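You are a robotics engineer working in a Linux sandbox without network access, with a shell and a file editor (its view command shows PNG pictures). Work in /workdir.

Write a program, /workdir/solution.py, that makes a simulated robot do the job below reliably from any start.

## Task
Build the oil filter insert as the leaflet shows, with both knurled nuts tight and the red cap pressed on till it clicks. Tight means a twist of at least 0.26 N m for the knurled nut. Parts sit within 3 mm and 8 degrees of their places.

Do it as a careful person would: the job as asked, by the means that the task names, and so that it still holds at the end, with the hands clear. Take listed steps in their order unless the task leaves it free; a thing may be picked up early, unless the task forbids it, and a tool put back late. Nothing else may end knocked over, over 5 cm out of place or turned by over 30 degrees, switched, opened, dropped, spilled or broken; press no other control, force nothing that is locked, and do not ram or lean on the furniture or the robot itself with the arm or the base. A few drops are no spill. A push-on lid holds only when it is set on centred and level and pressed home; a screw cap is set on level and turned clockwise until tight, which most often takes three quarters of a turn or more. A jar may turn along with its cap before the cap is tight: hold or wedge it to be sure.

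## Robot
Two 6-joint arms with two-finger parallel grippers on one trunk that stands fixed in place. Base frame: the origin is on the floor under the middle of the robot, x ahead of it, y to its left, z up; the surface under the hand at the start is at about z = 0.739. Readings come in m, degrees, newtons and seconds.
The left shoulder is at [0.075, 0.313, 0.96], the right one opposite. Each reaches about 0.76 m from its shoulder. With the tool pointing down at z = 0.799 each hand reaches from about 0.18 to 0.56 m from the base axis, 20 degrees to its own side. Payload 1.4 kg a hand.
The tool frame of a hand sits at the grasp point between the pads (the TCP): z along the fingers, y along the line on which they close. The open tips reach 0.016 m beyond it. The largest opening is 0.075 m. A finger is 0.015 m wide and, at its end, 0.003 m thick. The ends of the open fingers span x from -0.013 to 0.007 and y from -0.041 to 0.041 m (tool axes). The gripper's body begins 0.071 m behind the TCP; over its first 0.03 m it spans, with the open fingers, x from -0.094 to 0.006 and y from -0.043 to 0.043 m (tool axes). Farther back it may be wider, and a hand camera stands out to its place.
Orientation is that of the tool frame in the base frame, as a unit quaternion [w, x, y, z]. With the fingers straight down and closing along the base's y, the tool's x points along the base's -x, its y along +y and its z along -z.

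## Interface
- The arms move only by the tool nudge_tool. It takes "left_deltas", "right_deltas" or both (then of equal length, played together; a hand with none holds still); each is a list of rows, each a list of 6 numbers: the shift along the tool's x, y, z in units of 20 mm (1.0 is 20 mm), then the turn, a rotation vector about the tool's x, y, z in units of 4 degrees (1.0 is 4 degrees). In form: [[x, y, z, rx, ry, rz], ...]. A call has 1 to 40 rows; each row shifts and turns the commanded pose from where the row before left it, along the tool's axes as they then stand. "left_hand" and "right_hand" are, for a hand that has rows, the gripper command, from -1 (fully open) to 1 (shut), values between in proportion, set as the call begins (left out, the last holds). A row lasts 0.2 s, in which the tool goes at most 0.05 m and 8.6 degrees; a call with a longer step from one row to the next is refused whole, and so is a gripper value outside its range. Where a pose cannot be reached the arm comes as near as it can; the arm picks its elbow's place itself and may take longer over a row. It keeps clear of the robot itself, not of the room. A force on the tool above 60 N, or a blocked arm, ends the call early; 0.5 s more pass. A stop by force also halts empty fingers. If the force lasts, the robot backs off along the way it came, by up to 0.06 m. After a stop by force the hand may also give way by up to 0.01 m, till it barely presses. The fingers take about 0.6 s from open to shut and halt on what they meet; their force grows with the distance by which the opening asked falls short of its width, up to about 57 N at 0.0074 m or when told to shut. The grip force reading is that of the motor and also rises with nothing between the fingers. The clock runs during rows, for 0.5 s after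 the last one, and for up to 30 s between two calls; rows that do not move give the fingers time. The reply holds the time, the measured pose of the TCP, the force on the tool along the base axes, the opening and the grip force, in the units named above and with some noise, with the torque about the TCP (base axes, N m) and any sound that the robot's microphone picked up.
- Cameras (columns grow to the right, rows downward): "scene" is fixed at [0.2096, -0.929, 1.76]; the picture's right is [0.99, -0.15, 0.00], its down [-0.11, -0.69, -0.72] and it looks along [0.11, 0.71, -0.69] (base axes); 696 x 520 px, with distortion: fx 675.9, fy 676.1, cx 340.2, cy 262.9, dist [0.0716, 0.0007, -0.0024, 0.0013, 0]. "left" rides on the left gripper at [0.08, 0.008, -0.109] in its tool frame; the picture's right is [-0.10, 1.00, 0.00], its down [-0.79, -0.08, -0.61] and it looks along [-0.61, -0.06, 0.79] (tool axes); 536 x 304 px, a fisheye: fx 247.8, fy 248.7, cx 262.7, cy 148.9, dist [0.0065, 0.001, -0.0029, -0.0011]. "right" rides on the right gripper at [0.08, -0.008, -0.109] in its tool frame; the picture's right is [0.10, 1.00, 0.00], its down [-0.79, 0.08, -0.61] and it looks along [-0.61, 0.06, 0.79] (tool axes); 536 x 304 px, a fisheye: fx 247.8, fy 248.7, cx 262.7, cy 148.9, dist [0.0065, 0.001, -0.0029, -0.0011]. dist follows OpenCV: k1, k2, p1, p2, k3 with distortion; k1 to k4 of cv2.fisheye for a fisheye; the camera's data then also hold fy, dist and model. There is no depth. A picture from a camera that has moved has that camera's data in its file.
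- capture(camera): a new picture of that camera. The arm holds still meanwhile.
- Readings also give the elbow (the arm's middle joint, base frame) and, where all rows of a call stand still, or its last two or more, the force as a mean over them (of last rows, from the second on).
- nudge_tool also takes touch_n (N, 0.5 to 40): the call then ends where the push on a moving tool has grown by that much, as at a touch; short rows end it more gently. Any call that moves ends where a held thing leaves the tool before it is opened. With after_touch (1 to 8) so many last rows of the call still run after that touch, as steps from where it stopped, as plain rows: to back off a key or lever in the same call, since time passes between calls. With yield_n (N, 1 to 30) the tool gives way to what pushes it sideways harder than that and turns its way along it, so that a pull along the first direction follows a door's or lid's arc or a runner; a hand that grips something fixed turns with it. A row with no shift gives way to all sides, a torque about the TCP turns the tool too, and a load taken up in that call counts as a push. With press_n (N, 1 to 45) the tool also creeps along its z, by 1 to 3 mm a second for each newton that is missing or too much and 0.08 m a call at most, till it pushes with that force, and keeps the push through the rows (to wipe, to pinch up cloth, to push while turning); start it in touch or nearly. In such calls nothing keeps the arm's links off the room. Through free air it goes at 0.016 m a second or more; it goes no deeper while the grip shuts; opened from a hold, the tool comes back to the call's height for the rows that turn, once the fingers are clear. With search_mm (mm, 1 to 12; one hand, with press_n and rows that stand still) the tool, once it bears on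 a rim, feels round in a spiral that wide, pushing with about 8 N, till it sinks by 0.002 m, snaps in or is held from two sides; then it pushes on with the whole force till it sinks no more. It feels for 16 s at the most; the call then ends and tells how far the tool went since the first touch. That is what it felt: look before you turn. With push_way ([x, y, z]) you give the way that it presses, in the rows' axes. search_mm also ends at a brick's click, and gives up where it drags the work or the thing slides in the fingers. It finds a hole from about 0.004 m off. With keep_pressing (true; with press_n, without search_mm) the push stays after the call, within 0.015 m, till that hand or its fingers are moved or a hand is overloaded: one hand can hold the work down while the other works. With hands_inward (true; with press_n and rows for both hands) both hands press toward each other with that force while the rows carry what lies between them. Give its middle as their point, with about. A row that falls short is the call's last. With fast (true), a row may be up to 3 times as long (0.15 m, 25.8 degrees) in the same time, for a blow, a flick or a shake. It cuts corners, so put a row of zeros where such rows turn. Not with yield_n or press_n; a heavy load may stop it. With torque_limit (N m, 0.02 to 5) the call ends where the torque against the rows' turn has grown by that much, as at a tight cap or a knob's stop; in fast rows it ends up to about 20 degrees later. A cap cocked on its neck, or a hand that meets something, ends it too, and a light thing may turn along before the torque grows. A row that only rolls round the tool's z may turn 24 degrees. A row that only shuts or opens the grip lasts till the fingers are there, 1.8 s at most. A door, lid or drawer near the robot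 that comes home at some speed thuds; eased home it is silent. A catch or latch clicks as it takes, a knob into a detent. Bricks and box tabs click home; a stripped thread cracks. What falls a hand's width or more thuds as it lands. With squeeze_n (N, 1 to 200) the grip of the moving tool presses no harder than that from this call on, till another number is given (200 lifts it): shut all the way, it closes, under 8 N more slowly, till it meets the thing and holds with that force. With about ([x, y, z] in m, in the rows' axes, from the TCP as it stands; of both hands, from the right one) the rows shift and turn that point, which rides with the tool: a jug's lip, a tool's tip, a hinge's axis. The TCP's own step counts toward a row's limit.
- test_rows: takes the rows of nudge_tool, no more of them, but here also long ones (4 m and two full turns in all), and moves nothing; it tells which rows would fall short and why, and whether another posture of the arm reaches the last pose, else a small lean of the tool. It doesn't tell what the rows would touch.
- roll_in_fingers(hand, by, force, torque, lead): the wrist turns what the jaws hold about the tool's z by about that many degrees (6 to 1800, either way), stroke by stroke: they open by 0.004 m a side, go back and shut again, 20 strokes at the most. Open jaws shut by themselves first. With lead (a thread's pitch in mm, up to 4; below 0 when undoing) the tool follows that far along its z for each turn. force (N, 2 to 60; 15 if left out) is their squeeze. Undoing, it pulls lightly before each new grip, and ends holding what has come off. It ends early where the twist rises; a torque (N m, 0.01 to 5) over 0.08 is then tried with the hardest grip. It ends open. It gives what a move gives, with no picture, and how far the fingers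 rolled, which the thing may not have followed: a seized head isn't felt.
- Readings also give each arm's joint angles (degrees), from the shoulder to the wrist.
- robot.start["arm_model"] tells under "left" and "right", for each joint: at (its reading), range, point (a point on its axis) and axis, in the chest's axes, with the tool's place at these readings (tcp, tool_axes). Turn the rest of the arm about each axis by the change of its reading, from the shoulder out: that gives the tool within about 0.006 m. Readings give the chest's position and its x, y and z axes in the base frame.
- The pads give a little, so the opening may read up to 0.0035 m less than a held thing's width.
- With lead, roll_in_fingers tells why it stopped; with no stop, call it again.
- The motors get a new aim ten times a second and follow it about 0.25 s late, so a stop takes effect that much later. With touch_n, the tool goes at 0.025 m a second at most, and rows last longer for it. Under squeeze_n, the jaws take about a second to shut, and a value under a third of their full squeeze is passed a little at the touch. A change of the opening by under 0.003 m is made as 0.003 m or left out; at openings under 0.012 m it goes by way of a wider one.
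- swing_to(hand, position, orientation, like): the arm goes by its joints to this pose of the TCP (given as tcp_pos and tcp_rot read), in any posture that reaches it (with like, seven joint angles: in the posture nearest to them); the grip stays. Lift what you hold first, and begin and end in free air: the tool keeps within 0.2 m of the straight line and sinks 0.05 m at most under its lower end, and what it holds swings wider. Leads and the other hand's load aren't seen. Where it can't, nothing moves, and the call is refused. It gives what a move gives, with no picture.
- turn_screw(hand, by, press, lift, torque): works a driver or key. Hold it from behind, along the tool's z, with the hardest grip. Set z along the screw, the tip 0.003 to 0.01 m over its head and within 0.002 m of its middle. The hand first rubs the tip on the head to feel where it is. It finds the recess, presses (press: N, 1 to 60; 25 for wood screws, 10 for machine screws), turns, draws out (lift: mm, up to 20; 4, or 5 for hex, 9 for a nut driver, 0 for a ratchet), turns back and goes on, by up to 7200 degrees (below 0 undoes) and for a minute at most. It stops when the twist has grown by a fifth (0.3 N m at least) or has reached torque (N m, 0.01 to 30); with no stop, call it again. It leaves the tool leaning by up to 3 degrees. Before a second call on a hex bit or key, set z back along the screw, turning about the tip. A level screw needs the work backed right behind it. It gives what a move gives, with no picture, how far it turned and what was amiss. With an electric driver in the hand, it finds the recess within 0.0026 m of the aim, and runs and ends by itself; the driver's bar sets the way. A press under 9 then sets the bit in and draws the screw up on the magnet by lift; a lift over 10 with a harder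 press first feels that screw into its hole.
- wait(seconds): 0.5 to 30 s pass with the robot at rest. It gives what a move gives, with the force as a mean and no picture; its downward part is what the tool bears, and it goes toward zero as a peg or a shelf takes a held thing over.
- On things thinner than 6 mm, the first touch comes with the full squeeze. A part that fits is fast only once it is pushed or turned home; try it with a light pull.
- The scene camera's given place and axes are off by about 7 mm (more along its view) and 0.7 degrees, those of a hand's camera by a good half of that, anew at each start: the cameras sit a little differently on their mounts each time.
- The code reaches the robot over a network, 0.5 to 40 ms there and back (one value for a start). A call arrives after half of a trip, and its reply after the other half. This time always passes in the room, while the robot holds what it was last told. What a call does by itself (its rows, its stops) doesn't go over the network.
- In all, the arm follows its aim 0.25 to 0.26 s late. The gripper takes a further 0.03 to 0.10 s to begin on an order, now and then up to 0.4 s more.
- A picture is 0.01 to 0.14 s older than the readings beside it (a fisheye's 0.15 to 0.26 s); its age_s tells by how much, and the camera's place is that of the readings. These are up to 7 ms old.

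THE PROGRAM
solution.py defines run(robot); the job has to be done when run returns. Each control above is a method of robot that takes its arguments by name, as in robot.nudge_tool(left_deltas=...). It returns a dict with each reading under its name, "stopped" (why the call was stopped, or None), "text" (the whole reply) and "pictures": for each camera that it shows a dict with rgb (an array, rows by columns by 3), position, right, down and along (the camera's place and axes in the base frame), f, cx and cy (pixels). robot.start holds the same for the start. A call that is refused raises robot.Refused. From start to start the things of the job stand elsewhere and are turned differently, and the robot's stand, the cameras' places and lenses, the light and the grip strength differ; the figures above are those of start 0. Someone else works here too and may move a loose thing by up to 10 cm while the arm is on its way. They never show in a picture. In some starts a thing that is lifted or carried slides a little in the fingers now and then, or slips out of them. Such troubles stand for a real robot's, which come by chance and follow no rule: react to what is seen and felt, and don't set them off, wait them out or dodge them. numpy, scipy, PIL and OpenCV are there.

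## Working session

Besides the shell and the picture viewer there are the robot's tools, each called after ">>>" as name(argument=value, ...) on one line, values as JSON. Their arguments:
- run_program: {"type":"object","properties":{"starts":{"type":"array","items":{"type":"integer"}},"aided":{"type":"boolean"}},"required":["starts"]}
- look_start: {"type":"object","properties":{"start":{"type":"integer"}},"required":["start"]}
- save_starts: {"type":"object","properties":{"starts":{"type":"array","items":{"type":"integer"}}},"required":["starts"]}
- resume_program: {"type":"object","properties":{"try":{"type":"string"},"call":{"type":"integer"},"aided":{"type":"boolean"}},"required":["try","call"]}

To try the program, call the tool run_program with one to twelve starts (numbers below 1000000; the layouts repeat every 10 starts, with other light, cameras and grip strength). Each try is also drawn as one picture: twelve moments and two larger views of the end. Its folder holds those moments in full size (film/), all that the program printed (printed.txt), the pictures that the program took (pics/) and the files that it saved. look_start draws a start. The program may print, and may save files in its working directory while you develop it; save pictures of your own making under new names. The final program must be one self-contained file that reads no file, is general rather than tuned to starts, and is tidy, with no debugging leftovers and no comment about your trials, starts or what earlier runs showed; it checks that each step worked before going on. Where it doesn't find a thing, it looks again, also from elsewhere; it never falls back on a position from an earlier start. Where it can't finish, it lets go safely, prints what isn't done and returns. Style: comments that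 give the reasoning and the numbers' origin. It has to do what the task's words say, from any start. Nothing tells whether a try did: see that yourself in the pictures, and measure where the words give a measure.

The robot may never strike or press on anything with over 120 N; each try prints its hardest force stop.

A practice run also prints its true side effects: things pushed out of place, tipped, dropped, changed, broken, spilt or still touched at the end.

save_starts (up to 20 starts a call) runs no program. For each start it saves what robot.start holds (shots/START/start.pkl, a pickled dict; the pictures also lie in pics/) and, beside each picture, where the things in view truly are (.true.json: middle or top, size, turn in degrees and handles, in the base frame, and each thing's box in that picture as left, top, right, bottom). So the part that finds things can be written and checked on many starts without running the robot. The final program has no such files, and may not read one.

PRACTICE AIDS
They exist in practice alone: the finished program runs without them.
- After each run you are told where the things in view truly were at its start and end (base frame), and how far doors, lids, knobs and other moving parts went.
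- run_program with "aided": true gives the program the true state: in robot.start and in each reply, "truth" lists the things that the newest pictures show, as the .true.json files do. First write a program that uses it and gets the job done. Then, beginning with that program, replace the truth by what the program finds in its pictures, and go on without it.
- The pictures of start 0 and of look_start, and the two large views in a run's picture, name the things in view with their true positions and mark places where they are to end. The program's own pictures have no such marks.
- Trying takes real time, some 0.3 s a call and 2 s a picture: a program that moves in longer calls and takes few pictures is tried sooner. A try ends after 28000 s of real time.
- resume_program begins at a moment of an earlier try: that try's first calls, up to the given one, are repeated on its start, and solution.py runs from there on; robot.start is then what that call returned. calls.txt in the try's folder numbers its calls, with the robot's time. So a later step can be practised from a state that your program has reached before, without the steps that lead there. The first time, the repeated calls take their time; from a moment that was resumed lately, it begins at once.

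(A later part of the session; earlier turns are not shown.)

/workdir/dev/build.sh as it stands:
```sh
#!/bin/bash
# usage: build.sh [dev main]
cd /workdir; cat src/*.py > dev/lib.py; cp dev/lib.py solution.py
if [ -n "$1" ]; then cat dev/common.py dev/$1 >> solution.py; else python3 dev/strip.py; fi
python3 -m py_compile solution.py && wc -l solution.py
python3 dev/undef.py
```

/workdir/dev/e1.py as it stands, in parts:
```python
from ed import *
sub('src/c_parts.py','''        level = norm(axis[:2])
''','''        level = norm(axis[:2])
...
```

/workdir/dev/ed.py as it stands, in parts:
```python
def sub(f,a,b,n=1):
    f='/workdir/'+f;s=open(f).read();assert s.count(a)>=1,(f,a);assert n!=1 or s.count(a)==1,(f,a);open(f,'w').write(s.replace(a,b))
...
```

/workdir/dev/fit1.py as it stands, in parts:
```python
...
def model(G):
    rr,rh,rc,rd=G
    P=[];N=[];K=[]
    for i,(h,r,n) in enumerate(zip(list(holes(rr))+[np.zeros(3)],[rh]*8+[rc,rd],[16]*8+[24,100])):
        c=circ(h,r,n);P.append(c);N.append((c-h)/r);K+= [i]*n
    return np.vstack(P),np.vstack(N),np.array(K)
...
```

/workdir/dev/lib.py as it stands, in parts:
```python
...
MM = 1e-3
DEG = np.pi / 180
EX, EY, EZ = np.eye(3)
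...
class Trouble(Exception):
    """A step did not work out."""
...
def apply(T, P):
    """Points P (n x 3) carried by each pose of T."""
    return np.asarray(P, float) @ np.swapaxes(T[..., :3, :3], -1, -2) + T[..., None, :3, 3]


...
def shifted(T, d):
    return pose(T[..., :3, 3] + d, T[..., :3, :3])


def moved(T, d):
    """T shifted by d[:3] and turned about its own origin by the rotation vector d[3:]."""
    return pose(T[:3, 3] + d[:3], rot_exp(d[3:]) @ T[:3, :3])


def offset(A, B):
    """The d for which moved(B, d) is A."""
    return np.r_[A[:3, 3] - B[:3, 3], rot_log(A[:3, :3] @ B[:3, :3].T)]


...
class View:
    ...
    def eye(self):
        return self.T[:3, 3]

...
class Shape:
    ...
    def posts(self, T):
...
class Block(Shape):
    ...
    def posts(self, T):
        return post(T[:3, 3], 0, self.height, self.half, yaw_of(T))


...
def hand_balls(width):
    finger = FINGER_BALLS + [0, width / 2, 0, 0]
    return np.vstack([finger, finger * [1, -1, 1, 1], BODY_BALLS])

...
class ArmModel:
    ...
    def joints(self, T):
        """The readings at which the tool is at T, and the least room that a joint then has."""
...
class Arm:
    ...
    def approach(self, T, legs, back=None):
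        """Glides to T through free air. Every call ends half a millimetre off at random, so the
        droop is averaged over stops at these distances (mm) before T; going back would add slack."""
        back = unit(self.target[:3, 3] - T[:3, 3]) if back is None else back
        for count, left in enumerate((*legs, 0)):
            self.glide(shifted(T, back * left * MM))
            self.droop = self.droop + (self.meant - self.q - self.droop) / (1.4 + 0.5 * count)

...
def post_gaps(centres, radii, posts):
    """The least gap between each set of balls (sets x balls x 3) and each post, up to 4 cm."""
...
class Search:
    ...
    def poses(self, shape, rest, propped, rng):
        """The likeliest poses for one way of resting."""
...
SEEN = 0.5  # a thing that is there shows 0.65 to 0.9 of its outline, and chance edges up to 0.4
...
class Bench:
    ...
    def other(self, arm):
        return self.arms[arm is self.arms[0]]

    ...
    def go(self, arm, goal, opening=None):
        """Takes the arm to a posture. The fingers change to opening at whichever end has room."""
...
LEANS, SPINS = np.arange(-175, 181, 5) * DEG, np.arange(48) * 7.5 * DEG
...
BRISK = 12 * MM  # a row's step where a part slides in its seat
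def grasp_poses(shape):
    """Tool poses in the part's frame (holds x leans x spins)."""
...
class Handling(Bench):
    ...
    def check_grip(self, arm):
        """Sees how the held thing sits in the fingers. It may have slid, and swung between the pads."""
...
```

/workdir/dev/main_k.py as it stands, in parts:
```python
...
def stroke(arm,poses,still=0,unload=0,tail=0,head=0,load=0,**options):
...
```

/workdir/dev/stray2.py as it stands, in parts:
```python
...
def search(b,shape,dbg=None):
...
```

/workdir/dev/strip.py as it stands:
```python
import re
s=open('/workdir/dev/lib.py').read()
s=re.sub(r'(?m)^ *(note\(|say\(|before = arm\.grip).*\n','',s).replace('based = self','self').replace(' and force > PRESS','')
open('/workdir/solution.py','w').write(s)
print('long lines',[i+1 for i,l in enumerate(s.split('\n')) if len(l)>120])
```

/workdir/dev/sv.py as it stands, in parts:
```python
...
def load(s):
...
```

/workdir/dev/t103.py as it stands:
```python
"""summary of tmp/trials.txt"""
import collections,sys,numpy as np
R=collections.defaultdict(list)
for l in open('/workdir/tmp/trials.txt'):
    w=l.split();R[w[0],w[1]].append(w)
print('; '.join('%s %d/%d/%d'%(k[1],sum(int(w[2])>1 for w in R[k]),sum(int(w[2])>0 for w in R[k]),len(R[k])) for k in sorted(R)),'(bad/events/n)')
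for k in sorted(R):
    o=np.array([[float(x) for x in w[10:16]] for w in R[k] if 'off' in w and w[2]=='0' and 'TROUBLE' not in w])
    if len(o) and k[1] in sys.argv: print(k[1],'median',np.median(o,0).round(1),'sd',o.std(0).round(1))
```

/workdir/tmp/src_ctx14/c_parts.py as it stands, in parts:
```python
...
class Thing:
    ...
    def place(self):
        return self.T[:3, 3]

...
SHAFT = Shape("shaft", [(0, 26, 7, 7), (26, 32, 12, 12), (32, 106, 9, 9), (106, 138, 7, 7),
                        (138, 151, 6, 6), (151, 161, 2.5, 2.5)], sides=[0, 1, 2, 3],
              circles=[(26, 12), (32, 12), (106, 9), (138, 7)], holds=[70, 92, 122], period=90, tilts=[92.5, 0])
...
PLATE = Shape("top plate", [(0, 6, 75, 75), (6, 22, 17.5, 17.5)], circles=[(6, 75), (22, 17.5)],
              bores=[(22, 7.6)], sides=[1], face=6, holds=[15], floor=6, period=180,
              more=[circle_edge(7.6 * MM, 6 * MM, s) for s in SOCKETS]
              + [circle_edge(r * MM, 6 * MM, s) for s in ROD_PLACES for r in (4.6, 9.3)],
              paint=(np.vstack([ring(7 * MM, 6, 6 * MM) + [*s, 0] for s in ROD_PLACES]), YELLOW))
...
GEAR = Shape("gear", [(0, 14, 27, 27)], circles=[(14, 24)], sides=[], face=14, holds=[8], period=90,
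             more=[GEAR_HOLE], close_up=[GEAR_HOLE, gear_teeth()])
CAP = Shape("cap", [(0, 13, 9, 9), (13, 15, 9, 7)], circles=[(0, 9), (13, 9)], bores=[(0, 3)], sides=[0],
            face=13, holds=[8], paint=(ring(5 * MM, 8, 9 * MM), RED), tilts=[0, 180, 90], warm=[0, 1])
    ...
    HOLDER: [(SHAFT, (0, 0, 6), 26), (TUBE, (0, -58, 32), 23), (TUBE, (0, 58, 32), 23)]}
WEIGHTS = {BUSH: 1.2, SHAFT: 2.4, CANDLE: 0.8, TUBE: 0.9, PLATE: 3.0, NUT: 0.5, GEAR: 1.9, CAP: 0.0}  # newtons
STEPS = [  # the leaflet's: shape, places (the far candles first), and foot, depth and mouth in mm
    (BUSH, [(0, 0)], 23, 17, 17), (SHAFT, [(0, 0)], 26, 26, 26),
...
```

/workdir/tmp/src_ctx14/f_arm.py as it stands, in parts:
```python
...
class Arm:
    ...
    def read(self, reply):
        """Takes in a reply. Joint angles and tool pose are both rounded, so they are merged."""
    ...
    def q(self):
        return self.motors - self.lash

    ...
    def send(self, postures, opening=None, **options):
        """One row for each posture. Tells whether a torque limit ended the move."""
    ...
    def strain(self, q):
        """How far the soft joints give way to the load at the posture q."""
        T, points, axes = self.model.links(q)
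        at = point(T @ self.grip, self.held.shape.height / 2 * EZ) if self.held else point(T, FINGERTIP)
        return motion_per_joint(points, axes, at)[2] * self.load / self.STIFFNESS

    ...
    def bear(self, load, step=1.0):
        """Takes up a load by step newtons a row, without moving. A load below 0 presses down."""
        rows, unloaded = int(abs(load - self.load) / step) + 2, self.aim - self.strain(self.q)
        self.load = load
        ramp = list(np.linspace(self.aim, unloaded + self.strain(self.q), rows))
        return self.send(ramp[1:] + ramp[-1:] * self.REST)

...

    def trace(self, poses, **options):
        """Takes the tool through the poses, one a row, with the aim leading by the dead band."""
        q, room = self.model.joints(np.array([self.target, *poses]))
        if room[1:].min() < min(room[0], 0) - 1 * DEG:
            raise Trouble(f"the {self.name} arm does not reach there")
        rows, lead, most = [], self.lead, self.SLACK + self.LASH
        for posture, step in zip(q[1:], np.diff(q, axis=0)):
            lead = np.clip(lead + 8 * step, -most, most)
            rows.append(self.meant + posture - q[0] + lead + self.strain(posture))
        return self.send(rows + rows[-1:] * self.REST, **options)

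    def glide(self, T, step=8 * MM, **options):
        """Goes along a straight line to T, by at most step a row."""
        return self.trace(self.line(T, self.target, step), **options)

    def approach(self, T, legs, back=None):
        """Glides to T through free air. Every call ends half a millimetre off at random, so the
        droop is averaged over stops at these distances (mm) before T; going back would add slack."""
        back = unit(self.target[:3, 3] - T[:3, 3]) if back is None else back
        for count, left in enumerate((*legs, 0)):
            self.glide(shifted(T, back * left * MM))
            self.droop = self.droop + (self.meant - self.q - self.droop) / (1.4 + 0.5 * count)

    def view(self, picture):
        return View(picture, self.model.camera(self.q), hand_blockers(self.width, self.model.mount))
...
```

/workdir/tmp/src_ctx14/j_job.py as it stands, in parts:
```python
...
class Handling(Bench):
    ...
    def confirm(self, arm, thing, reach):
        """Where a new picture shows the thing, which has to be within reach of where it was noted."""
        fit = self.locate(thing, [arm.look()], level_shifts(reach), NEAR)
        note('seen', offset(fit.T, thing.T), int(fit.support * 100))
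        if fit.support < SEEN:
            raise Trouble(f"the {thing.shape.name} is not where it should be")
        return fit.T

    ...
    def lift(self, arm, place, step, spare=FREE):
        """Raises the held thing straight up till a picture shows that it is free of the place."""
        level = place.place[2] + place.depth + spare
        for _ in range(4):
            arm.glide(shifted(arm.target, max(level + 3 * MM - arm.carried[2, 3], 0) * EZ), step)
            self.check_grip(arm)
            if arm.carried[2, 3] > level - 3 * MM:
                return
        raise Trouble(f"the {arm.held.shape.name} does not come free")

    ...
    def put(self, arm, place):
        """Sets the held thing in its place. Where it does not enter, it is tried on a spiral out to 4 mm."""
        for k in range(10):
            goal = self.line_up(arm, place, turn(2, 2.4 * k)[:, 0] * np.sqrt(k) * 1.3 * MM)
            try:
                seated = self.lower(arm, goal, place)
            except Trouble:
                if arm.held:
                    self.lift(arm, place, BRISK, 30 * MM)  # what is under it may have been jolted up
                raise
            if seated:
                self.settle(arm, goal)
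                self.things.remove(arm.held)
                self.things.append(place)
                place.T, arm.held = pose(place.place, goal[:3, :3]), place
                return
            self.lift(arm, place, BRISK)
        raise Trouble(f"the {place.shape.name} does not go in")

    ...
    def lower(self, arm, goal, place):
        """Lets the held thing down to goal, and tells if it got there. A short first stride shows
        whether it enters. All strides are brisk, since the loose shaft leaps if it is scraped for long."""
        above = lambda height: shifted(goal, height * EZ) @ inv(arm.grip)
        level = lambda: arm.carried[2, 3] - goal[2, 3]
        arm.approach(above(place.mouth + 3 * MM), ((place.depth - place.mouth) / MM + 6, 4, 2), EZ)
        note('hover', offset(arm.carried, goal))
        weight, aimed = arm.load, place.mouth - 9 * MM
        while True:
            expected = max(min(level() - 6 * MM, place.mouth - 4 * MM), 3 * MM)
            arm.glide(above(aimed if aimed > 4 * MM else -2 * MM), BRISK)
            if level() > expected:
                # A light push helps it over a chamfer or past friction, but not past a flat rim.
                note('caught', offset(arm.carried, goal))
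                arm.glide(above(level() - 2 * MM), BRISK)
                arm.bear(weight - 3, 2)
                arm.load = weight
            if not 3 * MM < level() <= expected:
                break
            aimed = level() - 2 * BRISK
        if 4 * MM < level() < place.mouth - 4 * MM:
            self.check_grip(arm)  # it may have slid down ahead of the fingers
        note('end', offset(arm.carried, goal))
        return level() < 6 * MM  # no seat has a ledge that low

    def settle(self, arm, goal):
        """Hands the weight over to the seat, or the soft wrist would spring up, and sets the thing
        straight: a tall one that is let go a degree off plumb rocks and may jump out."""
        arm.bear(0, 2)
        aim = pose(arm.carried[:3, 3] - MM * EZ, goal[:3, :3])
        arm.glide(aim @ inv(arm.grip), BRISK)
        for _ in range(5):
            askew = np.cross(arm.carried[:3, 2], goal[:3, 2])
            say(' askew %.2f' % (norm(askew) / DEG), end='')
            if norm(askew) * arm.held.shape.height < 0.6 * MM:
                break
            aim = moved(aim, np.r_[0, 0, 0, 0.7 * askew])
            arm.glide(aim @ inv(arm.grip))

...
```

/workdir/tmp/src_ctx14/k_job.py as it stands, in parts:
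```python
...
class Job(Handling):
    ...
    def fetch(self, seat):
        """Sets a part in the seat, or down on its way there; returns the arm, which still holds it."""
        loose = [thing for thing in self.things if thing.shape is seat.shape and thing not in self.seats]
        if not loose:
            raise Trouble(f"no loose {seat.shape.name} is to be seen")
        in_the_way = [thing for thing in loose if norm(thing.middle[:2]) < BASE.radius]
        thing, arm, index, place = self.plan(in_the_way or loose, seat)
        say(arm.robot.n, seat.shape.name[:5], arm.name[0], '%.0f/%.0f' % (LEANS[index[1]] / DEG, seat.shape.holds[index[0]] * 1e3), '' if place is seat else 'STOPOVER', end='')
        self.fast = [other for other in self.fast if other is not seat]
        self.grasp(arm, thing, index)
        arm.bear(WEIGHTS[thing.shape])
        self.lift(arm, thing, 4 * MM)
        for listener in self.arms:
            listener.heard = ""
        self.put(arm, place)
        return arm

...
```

```bash
cd /workdir && cat dev/ed.py && python3 - <<'EOF'
import sys; sys.path.insert(0,'dev')
from ed import *
def rep(f,a,b):
    s=open(f).read(); assert s.count(a)==1,(f,a,s.count(a)); open(f,'w').write(s.replace(a,b))
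f='src/f_arm.py'
rep(f,'''    def trace(self, poses, **options):
        """Takes the tool through the poses, one a row, with the aim leading by the dead band."""
''','''    def aims_for(self, poses):
        """The aims that take the tool through the poses. They lead it by the dead band."""
''')
rep(f,'''            rows.append(self.meant + posture - q[0] + lead + self.strain(posture))
        return self.send(rows + rows[-1:] * self.REST, **options)
''','''            rows.append(self.meant + posture - q[0] + lead + self.strain(posture))
        return rows

    def trace(self, poses, **options):
        """Takes the tool through the poses, one a row."""
        rows = self.aims_for(poses)
        return self.send(rows + rows[-1:] * self.REST, **options)

    def land(self, T):
        """Goes to T in three rows and hands the held thing's weight over to what is under it there.
        Otherwise the soft wrist would spring up when it lets go."""
        rows = self.aims_for([moved(self.target, offset(T, self.target) * k / 3) for k in (1, 2, 3, 3)])
        rows.append(rows[-1] - self.strain(self.model.joints(T)[0]))
        self.load = 0.0
        self.send(rows)
''')
f='src/j_job.py'
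rep(f,'''        level = place.place[2] + place.depth + spare
        for _ in range(4):
''','''        level = place.place[2] + place.depth + spare
        if arm.load <= 0:
            arm.bear(WEIGHTS[arm.held.shape])
        for _ in range(4):
''')
rep(f,'''                seated = self.lower(arm, goal, place)
            except Trouble:''','''                seated = self.lower(arm, goal, place)
                if seated and (arm.load or place.shape not in ON_SHAFT):
                    self.settle(arm, goal)
            except Trouble:''')
rep(f,'''                self.settle(arm, goal)
                self.things.remove(arm.held)''','''                self.things.remove(arm.held)''')
rep(f,'''whether it enters. All strides are brisk, since the loose shaft leaps if it is scraped for long."""''','''whether it enters, but the plate, which jostles the shaft all the way, goes down in one."""''')
rep(f,'''        weight, aimed = arm.load, place.mouth - 9 * MM
''','''        weight, aimed = arm.load, 0 if place.shape is PLATE else place.mouth - 9 * MM
''')
rep(f,'''            arm.glide(above(aimed if aimed > 4 * MM else -2 * MM), BRISK)
''','''            if aimed > 4 * MM:
                arm.glide(above(aimed))
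            else:
                arm.land(above(-0.5 * MM))
                arm.load = weight * (level() > 3 * MM)
''')
rep(f,'''        """Hands the weight over to the seat, or the soft wrist would spring up, and sets the thing
        straight: a tall one that is let go a degree off plumb rocks and may jump out."""
        arm.bear(0, 2)
''','''        """Takes all strain off the held thing and sets it straight: a tall one that is let go a
        degree off plumb rocks and may jump out."""
        if arm.load:
            arm.bear(0, 2)
''')
rep('src/k_job.py','''        arm.bear(WEIGHTS[thing.shape])
''','')
rep('src/c_parts.py','''CAP: 0.0}  # newtons
''','''CAP: 0.05}  # newtons
# Shaft and bush are both loose, and may rattle and leap for as long as the one is rocked on the
# other. So these parts are let go the moment they are down.
ON_SHAFT = (SHAFT, PLATE, GEAR, CAP)
''')
EOF
cd dev; python3 lg.py 059_start78 | cut -c1-260 | head -14;  python3 lg.py 059_start74 | cut -c1-260 | head -8; python3 lg.py 059_start79 | cut -c1-260 | head -8
```

```text
def sub(f,a,b,n=1):
    f='/workdir/'+f;s=open(f).read();assert s.count(a)>=1,(f,a);assert n!=1 or s.count(a)==1,(f,a);open(f,'w').write(s.replace(a,b))
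def between(f,a,b,new):
    f='/workdir/'+f;s=open(f).read();i=s.index(a);j=s.index(b,i) if b else len(s);open(f,'w').write(s[:i]+new+s[j:])
== 059_start78
136 shaft l 25/92  seen -1.3,-1.7,0.4 78 at -0.1,-0.1,0.9 grip -0.2,-0.1,0.3 72  grip -0.0,-0.1,0.1 74  grip -0.1,0.1,0.1 66 B hover -0.4,0.5,29.3 end 0.6,-0.3,0.5 TROUBLE 162 the left arm was stopped in row 1 (left hand): the force on the tool passed its limi
grip 27.9,1.1,38.9 24 218 stock 16 lacking ['shaft']
sought bush -0.5,0.1,37.2 1 83  sought shaf -131.0,340.7,9.2 92 57 237 bush l 25/23  seen -0.3,1.1,0.2 81 at -1.1,0.9,-2.4 grip -0.1,-0.7,-0.1 89 B grip -0.0,0.1,-0.2 83 B hover -1.1,-0.3,18.7 end -0.6,-0.8,-0.3 seen -0.9,0.4,0.0 82
263 shaft l 65/70  seen 0.7,-4.6,-0.2 43 TROUBLE 266 the shaft is not where it should be
315 stock 16 lacking ['shaft']
sought shaf -130.4,340.1,9.8 93 50 325 shaft l 65/70  seen -5.1,7.1,0.6 36 TROUBLE 328 the shaft is not where it should be
377 stock 16 lacking ['shaft']
sought shaf 62.0,-451.2,9.0 93 41  sought shaf -131.1,341.3,10.7 92 58 396 shaft l 65/70  seen 1.4,-5.3,-0.4 44 TROUBLE 399 the shaft is not where it should be
448 stock 16 lacking ['shaft']
sought shaf -130.4,341.6,8.4 94 50 458 shaft l 65/70  seen -1.9,-1.0,0.5 51 at 0.3,0.5,2.4 grip -0.2,-1.0,-0.6 66  grip -0.4,-0.3,0.9 80  hover -0.3,0.2,29.1 grip -1.7,1.7,1.4 41 B TROUBLE 482 the shaft does not sit right in the fingers
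grip 0.1,-3.0,-0.5 21 540 stock 16 lacking ['bush', 'shaft']
sought bush -14.1,2.4,54.1 1 76  sought shaf -129.1,292.1,11.2 92 55 559 bush l 20/23  seen -0.2,0.1,-0.2 80 at 0.7,-0.0,0.9 grip -1.1,-0.5,0.9 71 B grip 0.1,0.0,-0.2 80 B hover -0.7,-0.5,20.0 end 1.1,-0.9,-0.8 seen -0.6,-1.1,-0.3 78
586 shaft l 65/70  seen -4.2,6.6,0.0 43 TROUBLE 589 the shaft is not where it should be
== 059_start74
136 shaft l 25/92  seen 1.1,-0.7,-0.5 82 at -1.2,0.5,-1.1 grip 0.1,-0.4,-0.9 85 B grip 0.1,-0.0,-0.2 76 B hover 0.2,0.5,30.8 end 0.7,-1.0,0.3 TROUBLE 160 the left arm was stopped in row 2 (left hand): the force on the tool passed its limit at 88 N (the reading
TROUBLE 162 the left arm fell short
211 stock 16 lacking ['bush', 'shaft']
sought bush 104.6,94.8,14.5 180 66  sought shaf 137.0,23.1,26.2 107 73 230 bush l -130/23 STOPOVER seen 0.4,-0.0,-0.7 67 at -0.3,-0.7,0.4 grip -0.3,-0.5,-0.2 74  grip -0.1,-0.0,0.1 71 B grip -0.1,-0.0,-0.0 74 B hover -1.1,0.2,1.1 end -0.5,0.2,0.6 sought bush 1
265 bush r -15/23  seen -1.6,-0.2,1.2 76 at -0.8,-0.2,0.8 grip -0.3,0.7,1.1 66  grip -0.3,0.1,0.3 65  grip -7.4,0.0,1.7 82 B grip -0.8,0.1,-0.1 80 B hover -0.4,-0.4,20.5 caught 3.2,-0.3,12.2 grip 0.1,0.0,-0.3 74 B end -2.4,1.5,11.1 grip -0.0,0.0,-0.0 76 B grip
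grip -0.6,0.3,0.4 81  hover 0.5,0.9,4.5 end -0.2,0.1,-0.1 sought bush 16.6,209.7,15.5 67 73 533 stock 16 lacking ['bush', 'shaft']
sought bush 16.6,209.5,15.6 67 77  sought shaf 137.5,22.4,26.6 108 71 552 bush r -15/23  seen -2.5,-1.9,-0.7 70 at -1.2,0.5,0.4 grip 0.4,0.4,1.8 64  grip -0.9,-0.1,0.4 59  grip -0.6,-0.2,2.0 81 B hover -0.5,-0.1,17.4 end -0.1,0.9,-0.9 seen 0.1,0.6,1.1 86
== 059_start79
136 shaft l 45/70  seen -0.3,-0.0,0.4 75 at 1.1,-0.9,0.1 grip -0.3,-0.1,0.3 86  grip 0.3,-0.0,-0.3 81  grip 0.1,-0.2,-0.2 86 B hover -0.2,-0.5,29.0 end 0.7,-0.1,0.5 TROUBLE 161 the left arm was stopped in row 4 (left hand): the force on the tool passed its lim
grip -20.8,-0.2,2.5 39 217 stock 16 lacking ['shaft']
sought shaf -136.8,175.4,10.3 92 66 227 shaft r -65/70  seen -0.9,0.5,0.6 71 at -0.7,1.1,1.0 grip -0.4,0.1,0.3 74  grip 0.7,-0.0,-0.9 69 B hover 1.1,0.1,28.4 caught 2.0,2.0,28.3 caught 1.3,-0.3,5.8 end 0.5,-5.7,-3.1 seen 2.8,-0.7,-0.2 43 TROUBLE 262 the shaft 
312 stock 16 lacking ['bush', 'shaft']
sought bush -0.3,7.0,37.2 2 84  sought shaf 110.7,37.5,9.2 90 65  TROUBLE 331 no hand can bring a bush to its place
380 stock 16 lacking ['shaft']
sought shaf 110.2,36.7,9.9 92 70 390 shaft l 65/122  seen 0.4,-0.1,-0.2 71 at 0.8,0.4,2.6 grip -0.4,0.8,0.0 81  grip 0.3,0.1,-0.5 81  grip 0.1,0.3,-0.2 79 B grip 0.3,-0.5,-0.7 86  hover 0.8,0.5,29.6 caught 8.2,-6.0,30.7 end -6.0,5.0,23.9 grip -2.0,-5.9,-8.8 87
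```

```bash
cd /workdir/dev; cat show.py | head -30; python3 show.py 059_start78 266 328 231 237; python3 - <<'EOF'
import pickle
L=pickle.load(open('/workdir/runs/059_start78/log.pkl','rb'))
for n,k,a,r in L:
    if n==264: print([t for t in r['truth'] if 'shaft' in t['name'] or 'bush' in t['name']])
EOF
```

```text
"""show.py run n1 n2 ... : shots with overlays"""
from sv import *
import sys
d=ck.load('../runs/%s/shots.pkl'%sys.argv[1],vars(lib));ims=[];L=[]
if len(sys.argv)<3: print([s['n'] for s in d['shots']])
for s in d['shots']:
    if str(s['n']) in sys.argv[2:]:
        v=s['view'];v.T=s['T0'];TH=s['things']
        out=[sh.outline(v,T,np.vstack([a.columns(shifted(b,-2*MM*EZ),MM) for a,b in TH if b is not T and not (sh is BASE and a is BASE_FOOT)])) for sh,T in TH]
        im=cv2.resize(((v.picture['rgb'][...,::-1]/255.)**.7*255).astype(np.uint8),None,fx=1.8,fy=1.8,interpolation=cv2.INTER_CUBIC)
        for u in (v.pixels(np.vstack(out)[:,:3])+.5)*1.8-.5: cv2.circle(im,tuple((u*8).round().astype(int).tolist()),5,(0,255,0),-1,cv2.LINE_AA,3)
        ims.append(im);L.append(s['n'])
        if os.environ.get('TR'): print(s['n'],[(t['name'],t['centre'],t.get('yaw'),{k:x for k,x in t.items() if k not in('name','centre','yaw','box','size')}) for t in s['truth'] or [] if any(k in t['name'] for k in os.environ['TR'].split(','))])
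if ims: mont(ims,'../tmp/m.png',2,labels=L)
[{'name': 'bronze bush', 'centre': [0.51, 0.002, 0.776], 'size': [0.036, 0.036, 0.029], 'yaw': 87.0, 'tilt': 0, 'foot_top_z': [0.761, 0.79]}, {'name': 'drive shaft', 'centre': [0.397, 0.349, 0.749], 'size': [0.024, 0.024, 0.161], 'yaw': -66.0, 'tilt': 92, 'foot_top_z': [0.73, 0.767]}]
```

View /workdir/tmp/m.png

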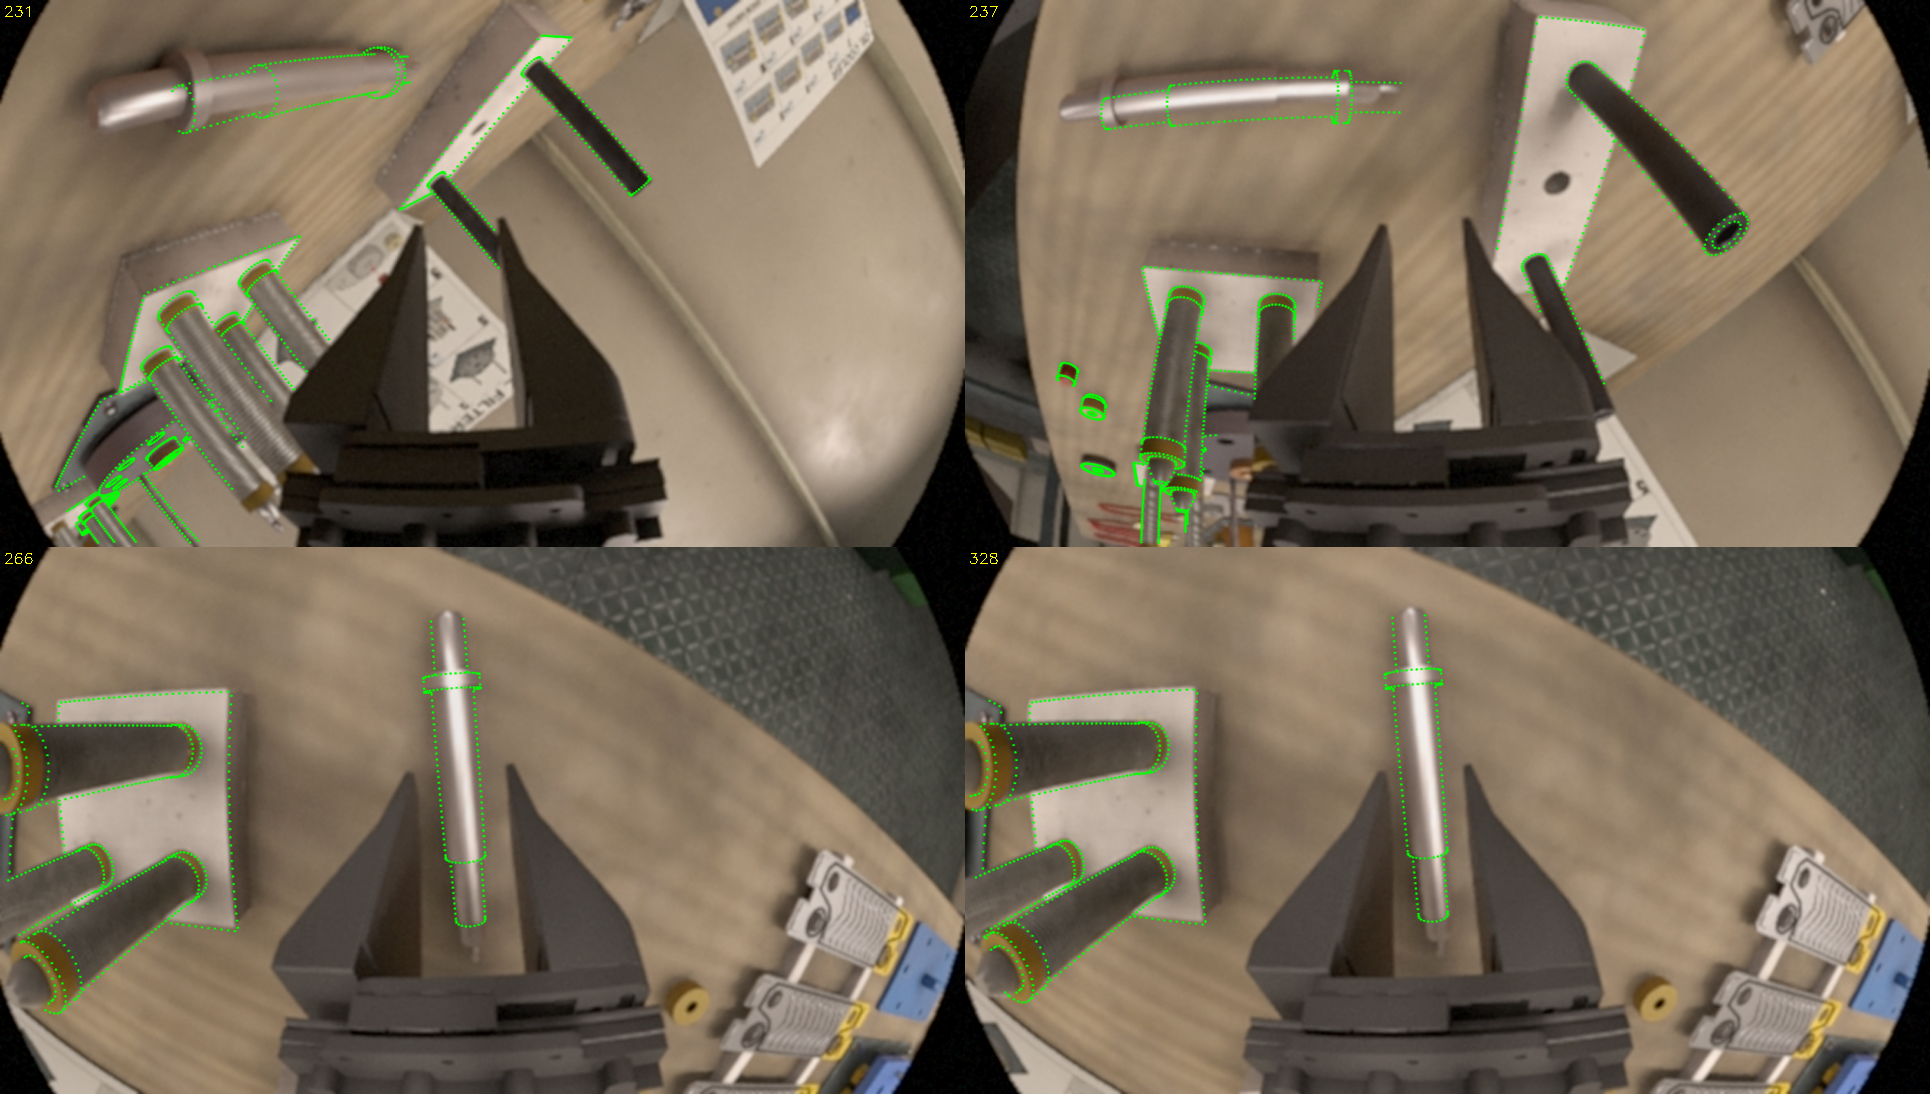

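```bash
cd /workdir && git status 2>/dev/null | head -1; grep -n "ON_SHAFT" src/*.py; python3 - <<'EOF'
import sys; sys.path.insert(0,'dev')
from ed import *
sub('src/j_job.py','''        if fit.support < SEEN:
            raise Trouble(f"the {thing.shape.name} is not where it should be")''','''        if fit.support < SEEN * (1 if thing.T[2, 2] > 0.9 else 0.7):  # lying steel mirrors the bench and shows less
            raise Trouble(f"the {thing.shape.name} is not where it should be")''')
EOF
sed -n '/def lower/,/def let_go/p' src/j_job.py; cat dev/mc.py | head -70
```

```text
src/c_parts.py:207:ON_SHAFT = (SHAFT, PLATE, GEAR, CAP)
src/j_job.py:127:                if seated and (arm.load or place.shape not in ON_SHAFT):
    def lower(self, arm, goal, place):
        """Lets the held thing down to goal, and tells if it got there. A short first stride shows
        whether it enters, but the plate, which jostles the shaft all the way, goes down in one."""
        above = lambda height: shifted(goal, height * EZ) @ inv(arm.grip)
        level = lambda: arm.carried[2, 3] - goal[2, 3]
        arm.approach(above(place.mouth + 3 * MM), ((place.depth - place.mouth) / MM + 6, 4, 2), EZ)
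        note('hover', offset(arm.carried, goal))
        weight, aimed = arm.load, 0 if place.shape is PLATE else place.mouth - 9 * MM
        while True:
            expected = max(min(level() - 6 * MM, place.mouth - 4 * MM), 3 * MM)
            if aimed > 4 * MM:
                arm.glide(above(aimed))
            else:
                arm.land(above(-0.5 * MM))
                arm.load = weight * (level() > 3 * MM)
            if level() > expected:
                # A light push helps it over a chamfer or past friction, but not past a flat rim.
                note('caught', offset(arm.carried, goal))
                arm.glide(above(level() - 2 * MM), BRISK)
                arm.bear(weight - 3, 2)
                arm.load = weight
            if not 3 * MM < level() <= expected:
                break
            aimed = level() - 2 * BRISK
        if 4 * MM < level() < place.mouth - 4 * MM:
            self.check_grip(arm)  # it may have slid down ahead of the fingers
        note('end', offset(arm.carried, goal))
        return level() < 6 * MM  # no seat has a ledge that low

    def settle(self, arm, goal):
        """Takes all strain off the held thing and sets it straight: a tall one that is let go a
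        degree off plumb rocks and may jump out."""
        if arm.load:
            arm.bear(0, 2)
        aim = pose(arm.carried[:3, 3] - MM * EZ, goal[:3, :3])
        arm.glide(aim @ inv(arm.grip), BRISK)
        for _ in range(5):
            askew = np.cross(arm.carried[:3, 2], goal[:3, 2])
            say(' askew %.2f' % (norm(askew) / DEG), end='')
            if norm(askew) * arm.held.shape.height < 0.6 * MM:
                break
            aim = moved(aim, np.r_[0, 0, 0, 0.7 * askew])
            arm.glide(aim @ inv(arm.grip))

    def let_go(self, arm):
"""random layouts, ideal motion and perception: mc.py first last"""
from sv import *
import sys
def first(s): return bench(0,Job,'../runs/058_start%d/ck109.pkl'%(62+s%10))
lib.note=lambda *a:None;LOGT=[];lib.say=lambda *a,**k:LOGT.append(' '.join(map(str,a)));lib.PRESS=0;lib.NUTYAW=lambda a:''
X=pickle.load(open('../tmp/X.pkl','rb'))
class R0: n=''
def send(a,postures,opening=None,**o):
    if opening is not None: a.opening=opening;a.width=opening or a.next_width
    a.aim=np.array(postures[-1]);a.load=0;a.motors=a.aim;return False
Arm.send=send;Arm.SLACK=Arm.LASH=np.zeros(6);Arm.look=lambda a:None;Arm.bear=lambda *a:None
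def push(a,f): a.heard='snap'
Arm.push=push
og=Job.grasp
def grasp(b,arm,t,i): arm.next_width=t.shape.width_at(t.shape.holds[i[0]])-1.2*MM;og(b,arm,t,i)
Job.grasp=grasp;Job.confirm=lambda b,a,t,r:shifted(t.T,b.rng.normal(0,.5*MM,3)*[1,1,.3]) if r>.003 else t.T
def cg(b,arm): arm.grip=moved(arm.grip,b.rng.normal(0,[.3*MM]*3+[.2*DEG]*3))
Job.check_grip=cg
def sq(b,v): b.seats[-2].T=upright(b.seats[-2].place,b.spin)
Job.sight_square=sq;Job.examine=lambda b,t:True
def la(b,step=None):
    for a in b.arms: b.stand_aside(a)
Job.look_around=la;Job.get_ready=lambda b:None
def tighten(b,seat):
    nut=Thing(NUT,upright([*seat.place[:2],PLATE_TOP+MM]));arm,g,f,l=b.strokes(nut);b.stand_aside(b.other(arm));T=upright(nut.place,f)@g
    b.go_near(arm,T,2*(NUT.radius+NARROW+MM));arm.approach(T,(14,5));arm.trace(upright(nut.place,np.linspace(f,l,9))@g);arm.trace(upright(nut.place,np.linspace(l,f,9))@g);b.withdraw(arm);b.fast.append(seat);b.arcs.append(round((f-l)/DEG));seat.T=upright([*seat.place[:2],PLATE_TOP])
Job.tighten=tighten
def layout(seed):
    r=np.random.default_rng(seed);b=first(40+seed%10);b.tried=[];b.arcs=[];b.spin=r.uniform(-.7,.7)*(r.random()<.3)
    S=upright([r.uniform(-.535,-.41),r.uniform(-.12,.11),r.uniform(.212,.23)],r.uniform(-7,7)*DEG)
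    for a in b.arms:
        m=a.model;m.x=X[r.integers(len(X))].copy();m.x[9]=r.normal(0,X[:,9].std());m.trim*=0;m.stand=S@pose(.3*a.side*EY);a.robot=R0;a.lash=a.slack=a.droop=np.zeros(6);a.aim=a.motors
    while True:
        b.things=list(b.fixed)
        for sh,xs,ys,yaw in [(RACK,(-.17,.05),(.15,.22),25),(RACK,(-.17,.05),(-.22,-.145),25),(HOLDER,(-.16,.09),(.34,.395),35),(PLATE,(-.14,.1),(-.36,-.3),10)]+[(sh,(-.215,.15),(-.39,.39),180) for sh in(GEAR,BUSH,NUT,NUT,CAP)]:
            for _ in range(200):
                t=Thing(sh,upright([r.uniform(*xs),r.uniform(*ys),0],r.uniform(-yaw,yaw)*DEG))
                pts=apply(t.T,sh.edges[:,:3])*[1,1,0];P=np.vstack([b.fences]+[o.shape.posts(o.T) for o in b.things])
                if post_gaps(pts[None],np.zeros(len(pts)),P).min()>6*MM and min(norm((t.place-a.model.stand[:3,3])[:2]) for a in b.arms)<.62: break
            else: break
            b.things.append(t)
        else: break
    b.slots=[Thing(shape,rack.T@pose(np.array(place)*MM),depth*MM) for rack in b.things for shape,place,depth in STOWAGE.get(rack.shape,())];b.things+=b.slots
    return b
if __name__=='__main__':
  lib.print=lambda *a:None
  for seed in (range(*map(int,sys.argv[1].split(':'))) if ':' in sys.argv[1] else map(int,sys.argv[1:])):
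    b=layout(seed);LOGT.clear();t0=time.time();Job.ATTEMPTS=3
    try: b.build();res=''
    except Trouble as e: res='FAIL %s #%d'%(e,b.seats.index(b.to_do()[0]))
    tr=[l.split('TROUBLE')[1].strip() for l in LOGT if 'TROUBLE' in l];st=[l.split()[0] for l in LOGT if 'STOP' in l]
    print(seed,res,sorted(set(tr)),st,min(b.arcs+[999]),'d4',*[round(a.model.x[9]/DEG,1) for a in b.arms],'far',*[round(norm(a.model.stand[:2,3]),2) for a in b.arms],'%.0fs'%(time.time()-t0),flush=True)
```

```bash
cd /workdir/dev; cat > t107.py <<'EOF'
"""how the hand springs at opening, and how it would without the settle calls"""
import pickle,glob,sys,re,numpy as np,collections
from scipy.spatial.transform import Rotation
np.set_printoptions(precision=1,suppress=True,linewidth=200)
D=collections.defaultdict(list)
for f in sorted(sum([glob.glob('../runs/%s*/log.pkl'%p) for p in sys.argv[1:]],[])):
    try: log=pickle.load(open(f,'rb'))
    except Exception: continue
    for l in open(f[:-3]+'txt'):
        m=re.match(r'(\d+) (shaft|top p|gear|candl|tube|bush|nut) ([lr])',l)
        if not m or re.search('TROUBLE|STOP|caught',l): continue
        h={'l':'left','r':'right'}[m[3]];C=[x for x in log if x[0]>int(m[1]) and h+'_deltas' in x[2]][:60]
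        shut=next(i for i,x in enumerate(C) if x[2].get(h+'_hand')==1);o=next(i for i,x in enumerate(C) if i>shut and h+'_hand' in x[2])
        w,*x=C[o][3][h+'_tcp_rot'];R=Rotation.from_quat([*x,w]).as_matrix();cmd=lambda i:R@np.array(C[i][2][h+'_deltas'])[:,:3].sum(0)*20
        got=(np.array(C[o][3][h+'_tcp_pos'])-C[o-1][3][h+'_tcp_pos'])*1e3;new=got-sum(cmd(o-1-i) for i in range(l.count('askew')))+[0,0,1.5]*np.array(f<'../runs/06')
        y=R[:,1];F=np.array([np.cross(y,[0,0,1]),y,[0,0,1]]);D[m[2]].append(np.r_[F@got,F@new])
for k,v in D.items(): v=np.array(v);print(k,len(v),'mean',v.mean(0),'sd',v.std(0),'max|y|',abs(v[:,[1,4]]).max(0))
EOF
python3 t107.py 049 056 058 059; grep -h -o -E "^[0-9]+ shaft [lr] -?[0-9]+/[0-9]+" ../runs/0{49,56,58,59}*/log.txt | awk '$1<200{print $4}' | sort | uniq -c | tr '\n' ' '
```

```text
bush 29 mean [-0.   0.2 -0.3 -1.   0.2 -3.2] sd [0.7 0.6 0.7 0.8 2.  2.2] max|y| [2.9 5.3]
shaft 25 mean [ 0.2 -0.2 -0.3 -0.8 -0.7 -2.3] sd [1.  0.5 1.2 1.3 2.  2.3] max|y| [1.5 5.1]
candl 202 mean [ 0.1 -0.  -0.2 -0.8 -0.6 -3.5] sd [0.7 0.4 1.1 1.3 2.1 2.2] max|y| [1.3 6.1]
tube 51 mean [ 0.5  0.   0.2 -1.9 -1.8 -2.1] sd [0.6 0.5 0.6 1.6 1.9 2. ] max|y| [1.6 4.8]
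top p 20 mean [ 0.3 -0.1  0.4 -0.4 -0.4 -2.9] sd [1.6 0.5 1.8 1.6 2.  2.9] max|y| [1.1 4.5]
nut 37 mean [ 0.2 -0.   0.1 -0.9 -0.6 -2.5] sd [0.3 0.3 0.7 0.8 1.9 3.2] max|y| [1.  4.5]
gear 20 mean [ 0.2  0.  -0.4 -0.6 -0.3  1.3] sd [0.6 0.3 1.4 0.9 1.7 3. ] max|y| [0.6 3.2]
     16 25/92       3 30/92       4 40/92       6 45/70 
```

```bash
cd /workdir && python3 - <<'EOF'
import sys; sys.path.insert(0,'dev')
from ed import *
sub('src/j_job.py','arm.land(above(-0.5 * MM))','arm.land(above(0))')
sub('src/j_job.py','arm.approach(above(place.mouth + 3 * MM), ((place.depth - place.mouth) / MM + 6, 4, 2), EZ)','arm.approach(above(place.mouth + 4 * MM), ((place.depth - place.mouth) / MM + 6, 4, 2), EZ)')
EOF
dev/build.sh main_a.py; sed -n 1,58p src/g_space.py; cd dev; python3 - <<'EOF'
from lib import *
G=grasp_poses(SHAFT)
for h,l in((1,25),(1,30),(1,40),(0,45),(0,40),(2,15),(2,30)):
    T=G[h,list((LEANS/DEG).round()).index(l),0];B=hand_balls(0.07)
    print(SHAFT.holds[h],l,[round(1e3*post_gaps(apply(shifted(T,-dz*MM*EZ)[None],B[:,:3]),B[:,3],SHAFT.posts(np.eye(4))).min(),1) for dz in(0,3,6)])
EOF
```

```text
2242 solution.py
ATTR? fit any 1733


# ---------------------------------------------------------------- clearance and routes

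def post_gaps(centres, radii, posts):
    """The least gap between each set of balls (sets x balls x 3) and each post, up to 4 cm."""
    gaps = np.full((len(centres), len(posts)), 40 * MM)
    x, y, z = np.moveaxis(centres.astype(np.float32), -1, 0)
    reach = (radii + 40 * MM).astype(np.float32)
    for k, (px, py, yaw, length, width, radius, top) in enumerate(posts.tolist()):
        size = reach + (radius + np.hypot(length, width))
        i, j = np.nonzero((z - reach < top) & (abs(x - px) < size) & (abs(y - py) < size))
        if len(i):
            dx, dy, up = x[i, j] - px, y[i, j] - py, z[i, j] - top
            u = abs(dx * np.cos(yaw) + dy * np.sin(yaw)) - length
            v = abs(dy * np.cos(yaw) - dx * np.sin(yaw)) - width
            out = corner_gap(u, v) - radius
            np.minimum.at(gaps[:, k], i, corner_gap(out, up) - radii[j])
    return gaps


def corner_gap(u, v):
    return np.hypot(np.maximum(u, 0), np.maximum(v, 0)) + np.minimum(np.maximum(u, v), 0)


class Space:
    """The room that an arm has among the posts and beside the other arm."""
    APART = 30 * MM  # the robot stops short of its own limbs at about half of this

    def __init__(self, arm, posts, other=None, loaded=True):
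        self.arm, self.posts, self.other, self.loaded = arm, posts, other, loaded
        self.others = None
        if other:
            centres, radii = other.balls(other.q, other.width)
            self.others = centres[radii > 7 * MM], radii[radii > 7 * MM] + self.APART

    def beside(self, thing):
        return Space(self.arm, np.vstack([self.posts, thing.shape.posts(thing.T)]), self.other, False)

    def gaps(self, q, width):
        """For each posture: the gap to each post, under the fingers, under the rest, to the other arm."""
        centres, radii = self.arm.balls(q, width, self.loaded)
        under = centres[..., 2] - radii
        fingers = 2 * len(FINGER_BALLS)
        apart = np.full(len(q), 40 * MM)
        if self.others:
            big = radii > 7 * MM
            between = cdist(centres[:, big].reshape(-1, 3), self.others[0]) - self.others[1]
            apart = (between.min(1).reshape(len(q), -1) - radii[big]).min(1)
        return np.c_[post_gaps(centres, radii, self.posts), under[:, :fingers].min(1),
                     under[:, fingers:].min(1), apart]

    def clearance(self, q, width):
        return self.gaps(np.atleast_2d(q), width).min(1)

    def route(self, goal, width, rng):
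        """Corner postures of a short clear way to goal, as wide as can be had, or None.

0.092 25 [np.float64(7.9), np.float64(6.3), np.float64(4.0)]
0.092 30 [np.float64(10.0), np.float64(7.0), np.float64(4.0)]
0.092 40 [np.float64(13.6), np.float64(11.2), np.float64(9.0)]
0.07 45 [np.float64(6.6), np.float64(3.6), np.float64(0.7)]
0.07 40 [np.float64(0.7), np.float64(0.3), np.float64(-1.3)]
0.122 15 [np.float64(26.2), np.float64(26.0), np.float64(24.1)]
0.122 30 [np.float64(26.2), np.float64(26.1), np.float64(26.1)]
```

```bash
cd /workdir && mv tmp/trials.txt tmp/trials_3.txt; cp tmp/exp.py tmp/exp_shaft.py; cat > tmp/exp.py <<'EOF'
N,TAGS,SIGMA=60,['P2','P5'],0.4
def held_trial(b,arm,tag,at,place,weight,k):
    n=int(tag[1:])
    if k%8==7: b.check_grip(arm)
    yield 'hover',lambda:arm.approach(at(40),(3,),EZ)
    yield tag,lambda:stroke(arm,[at(h) for h in np.linspace(40,0,n+1)[1:]],still=1,unload=1)
    yield 'load',lambda:stroke(arm,[],load=weight)
    yield 'up',lambda:stroke(arm,[at(15),at(31),at(47)],tail=2)
    arm.droop=arm.droop+(arm.meant-arm.q-arm.droop)*0.4
EOF
echo 059_start77/ck503 > tmp/resume.txt; dev/build.sh main_k.py >/dev/null
```

```text
(no output)
```

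>>> resume_program(try="059_start77", call=503, aided=true)

```text
start 77: the program ran to its end; ended at 1085 s after 72 calls; force stops 1, the hardest at 214 N; side effects: cf candle on the floor; cf bush on the floor; picture: runs/069_start77/film.png
truly, at the start (base frame, m): filter candle middle [0.372, 0.3, 0.815], turned -92.0 degrees; filter candle middle [0.428, 0.298, 0.815], turned -92.0 degrees; filter candle middle [0.37, 0.244, 0.815], turned -92.0 degrees; filter candle middle [0.426, 0.242, 0.815], turned -92.0 degrees; filter candle middle [0.489, -0.063, 0.815], turned -73.0 degrees; filter candle middle [0.543, -0.047, 0.815], turned -73.0 degrees; filter candle middle [0.506, -0.117, 0.815], turned -73.0 degrees; filter candle middle [0.56, -0.1, 0.815], turned -73.0 degrees; distance tube middle [0.535, 0.511, 0.825], turned -84.0 degrees; distance tube middle [0.547, 0.396, 0.825], turned -84.0 degrees; bronze bush middle [0.33, 0.011, 0.758], turned 0.0 degrees; drive shaft middle [0.541, 0.454, 0.83], turned -84.0 degrees; top plate middle [0.496, -0.264, 0.754], turned 108.0 degrees; gear wheel middle [0.347, -0.24, 0.75], turned 151.0 degrees; retaining cap middle [0.577, 0.26, 0.751], turned 59.0 degrees; knurled nut middle [0.427, -0.043, 0.751], turned 101.0 degrees
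truly, at the end (base frame, m): filter candle middle [0.582, 0.081, 0.831], turned -135.0 degrees; filter candle middle [0.483, 0.138, 0.831], turned -65.0 degrees; filter candle middle [0.578, 0.118, 0.831], turned -126.0 degrees; filter candle middle [0.553, 0.145, 0.831], turned -104.0 degrees; filter candle middle [0.494, 0.042, 0.831], turned -67.0 degrees; filter candle middle [0.222, 0.247, 0.74], turned -147.0 degrees; filter candle middle [0.565, 0.048, 0.831], turned -51.0 degrees; filter candle middle [0.466, 0.11, 0.832], turned -52.0 degrees; distance tube middle [0.53, 0.033, 0.833], turned -125.0 degrees; distance tube middle [0.518, 0.153, 0.833], turned -84.0 degrees; bronze bush middle [0.477, 0.338, 0.783], turned 102.0 degrees; drive shaft middle [0.803, -0.26, 1.009], turned -64.0 degrees; top plate middle [0.753, -0.276, 1.075], turned 178.0 degrees; gear wheel middle [0.347, -0.24, 0.75], turned 151.0 degrees; retaining cap middle [0.577, 0.26, 0.751], turned 59.0 degrees; knurled nut middle [0.427, -0.043, 0.751], turned 101.0 degrees
```

```bash
cd /workdir && python3 dev/t103.py hover P2 P5; grep -v -E "^\S+ \S+ 0 " tmp/trials.txt | cut -c1-150; awk '$2~/^P/ && $13>4' tmp/trials.txt | head
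```

```text
P5 1/1/2; hover 0/0/2; load 0/0/1; up 0/0/1 (bad/events/n)
P5 median [-1.4 -0.6 -1.1 -0.1  0.2  0. ] sd [0. 0. 0. 0. 0. 0.]
hover median [ 0.4  0.3 40.5 -0.  -0.1 -0.1] sd [0.4 0.1 0.9 0.  0.  0. ]
top P5 3 b134.0 s95.0 xyz 350.0 -582.0 161.0 TROUBLE the top plate slipped out of the fingers
top P5 3 b134.0 s95.0 xyz 350.0 -582.0 161.0 TROUBLE the top plate slipped out of the fingers
```

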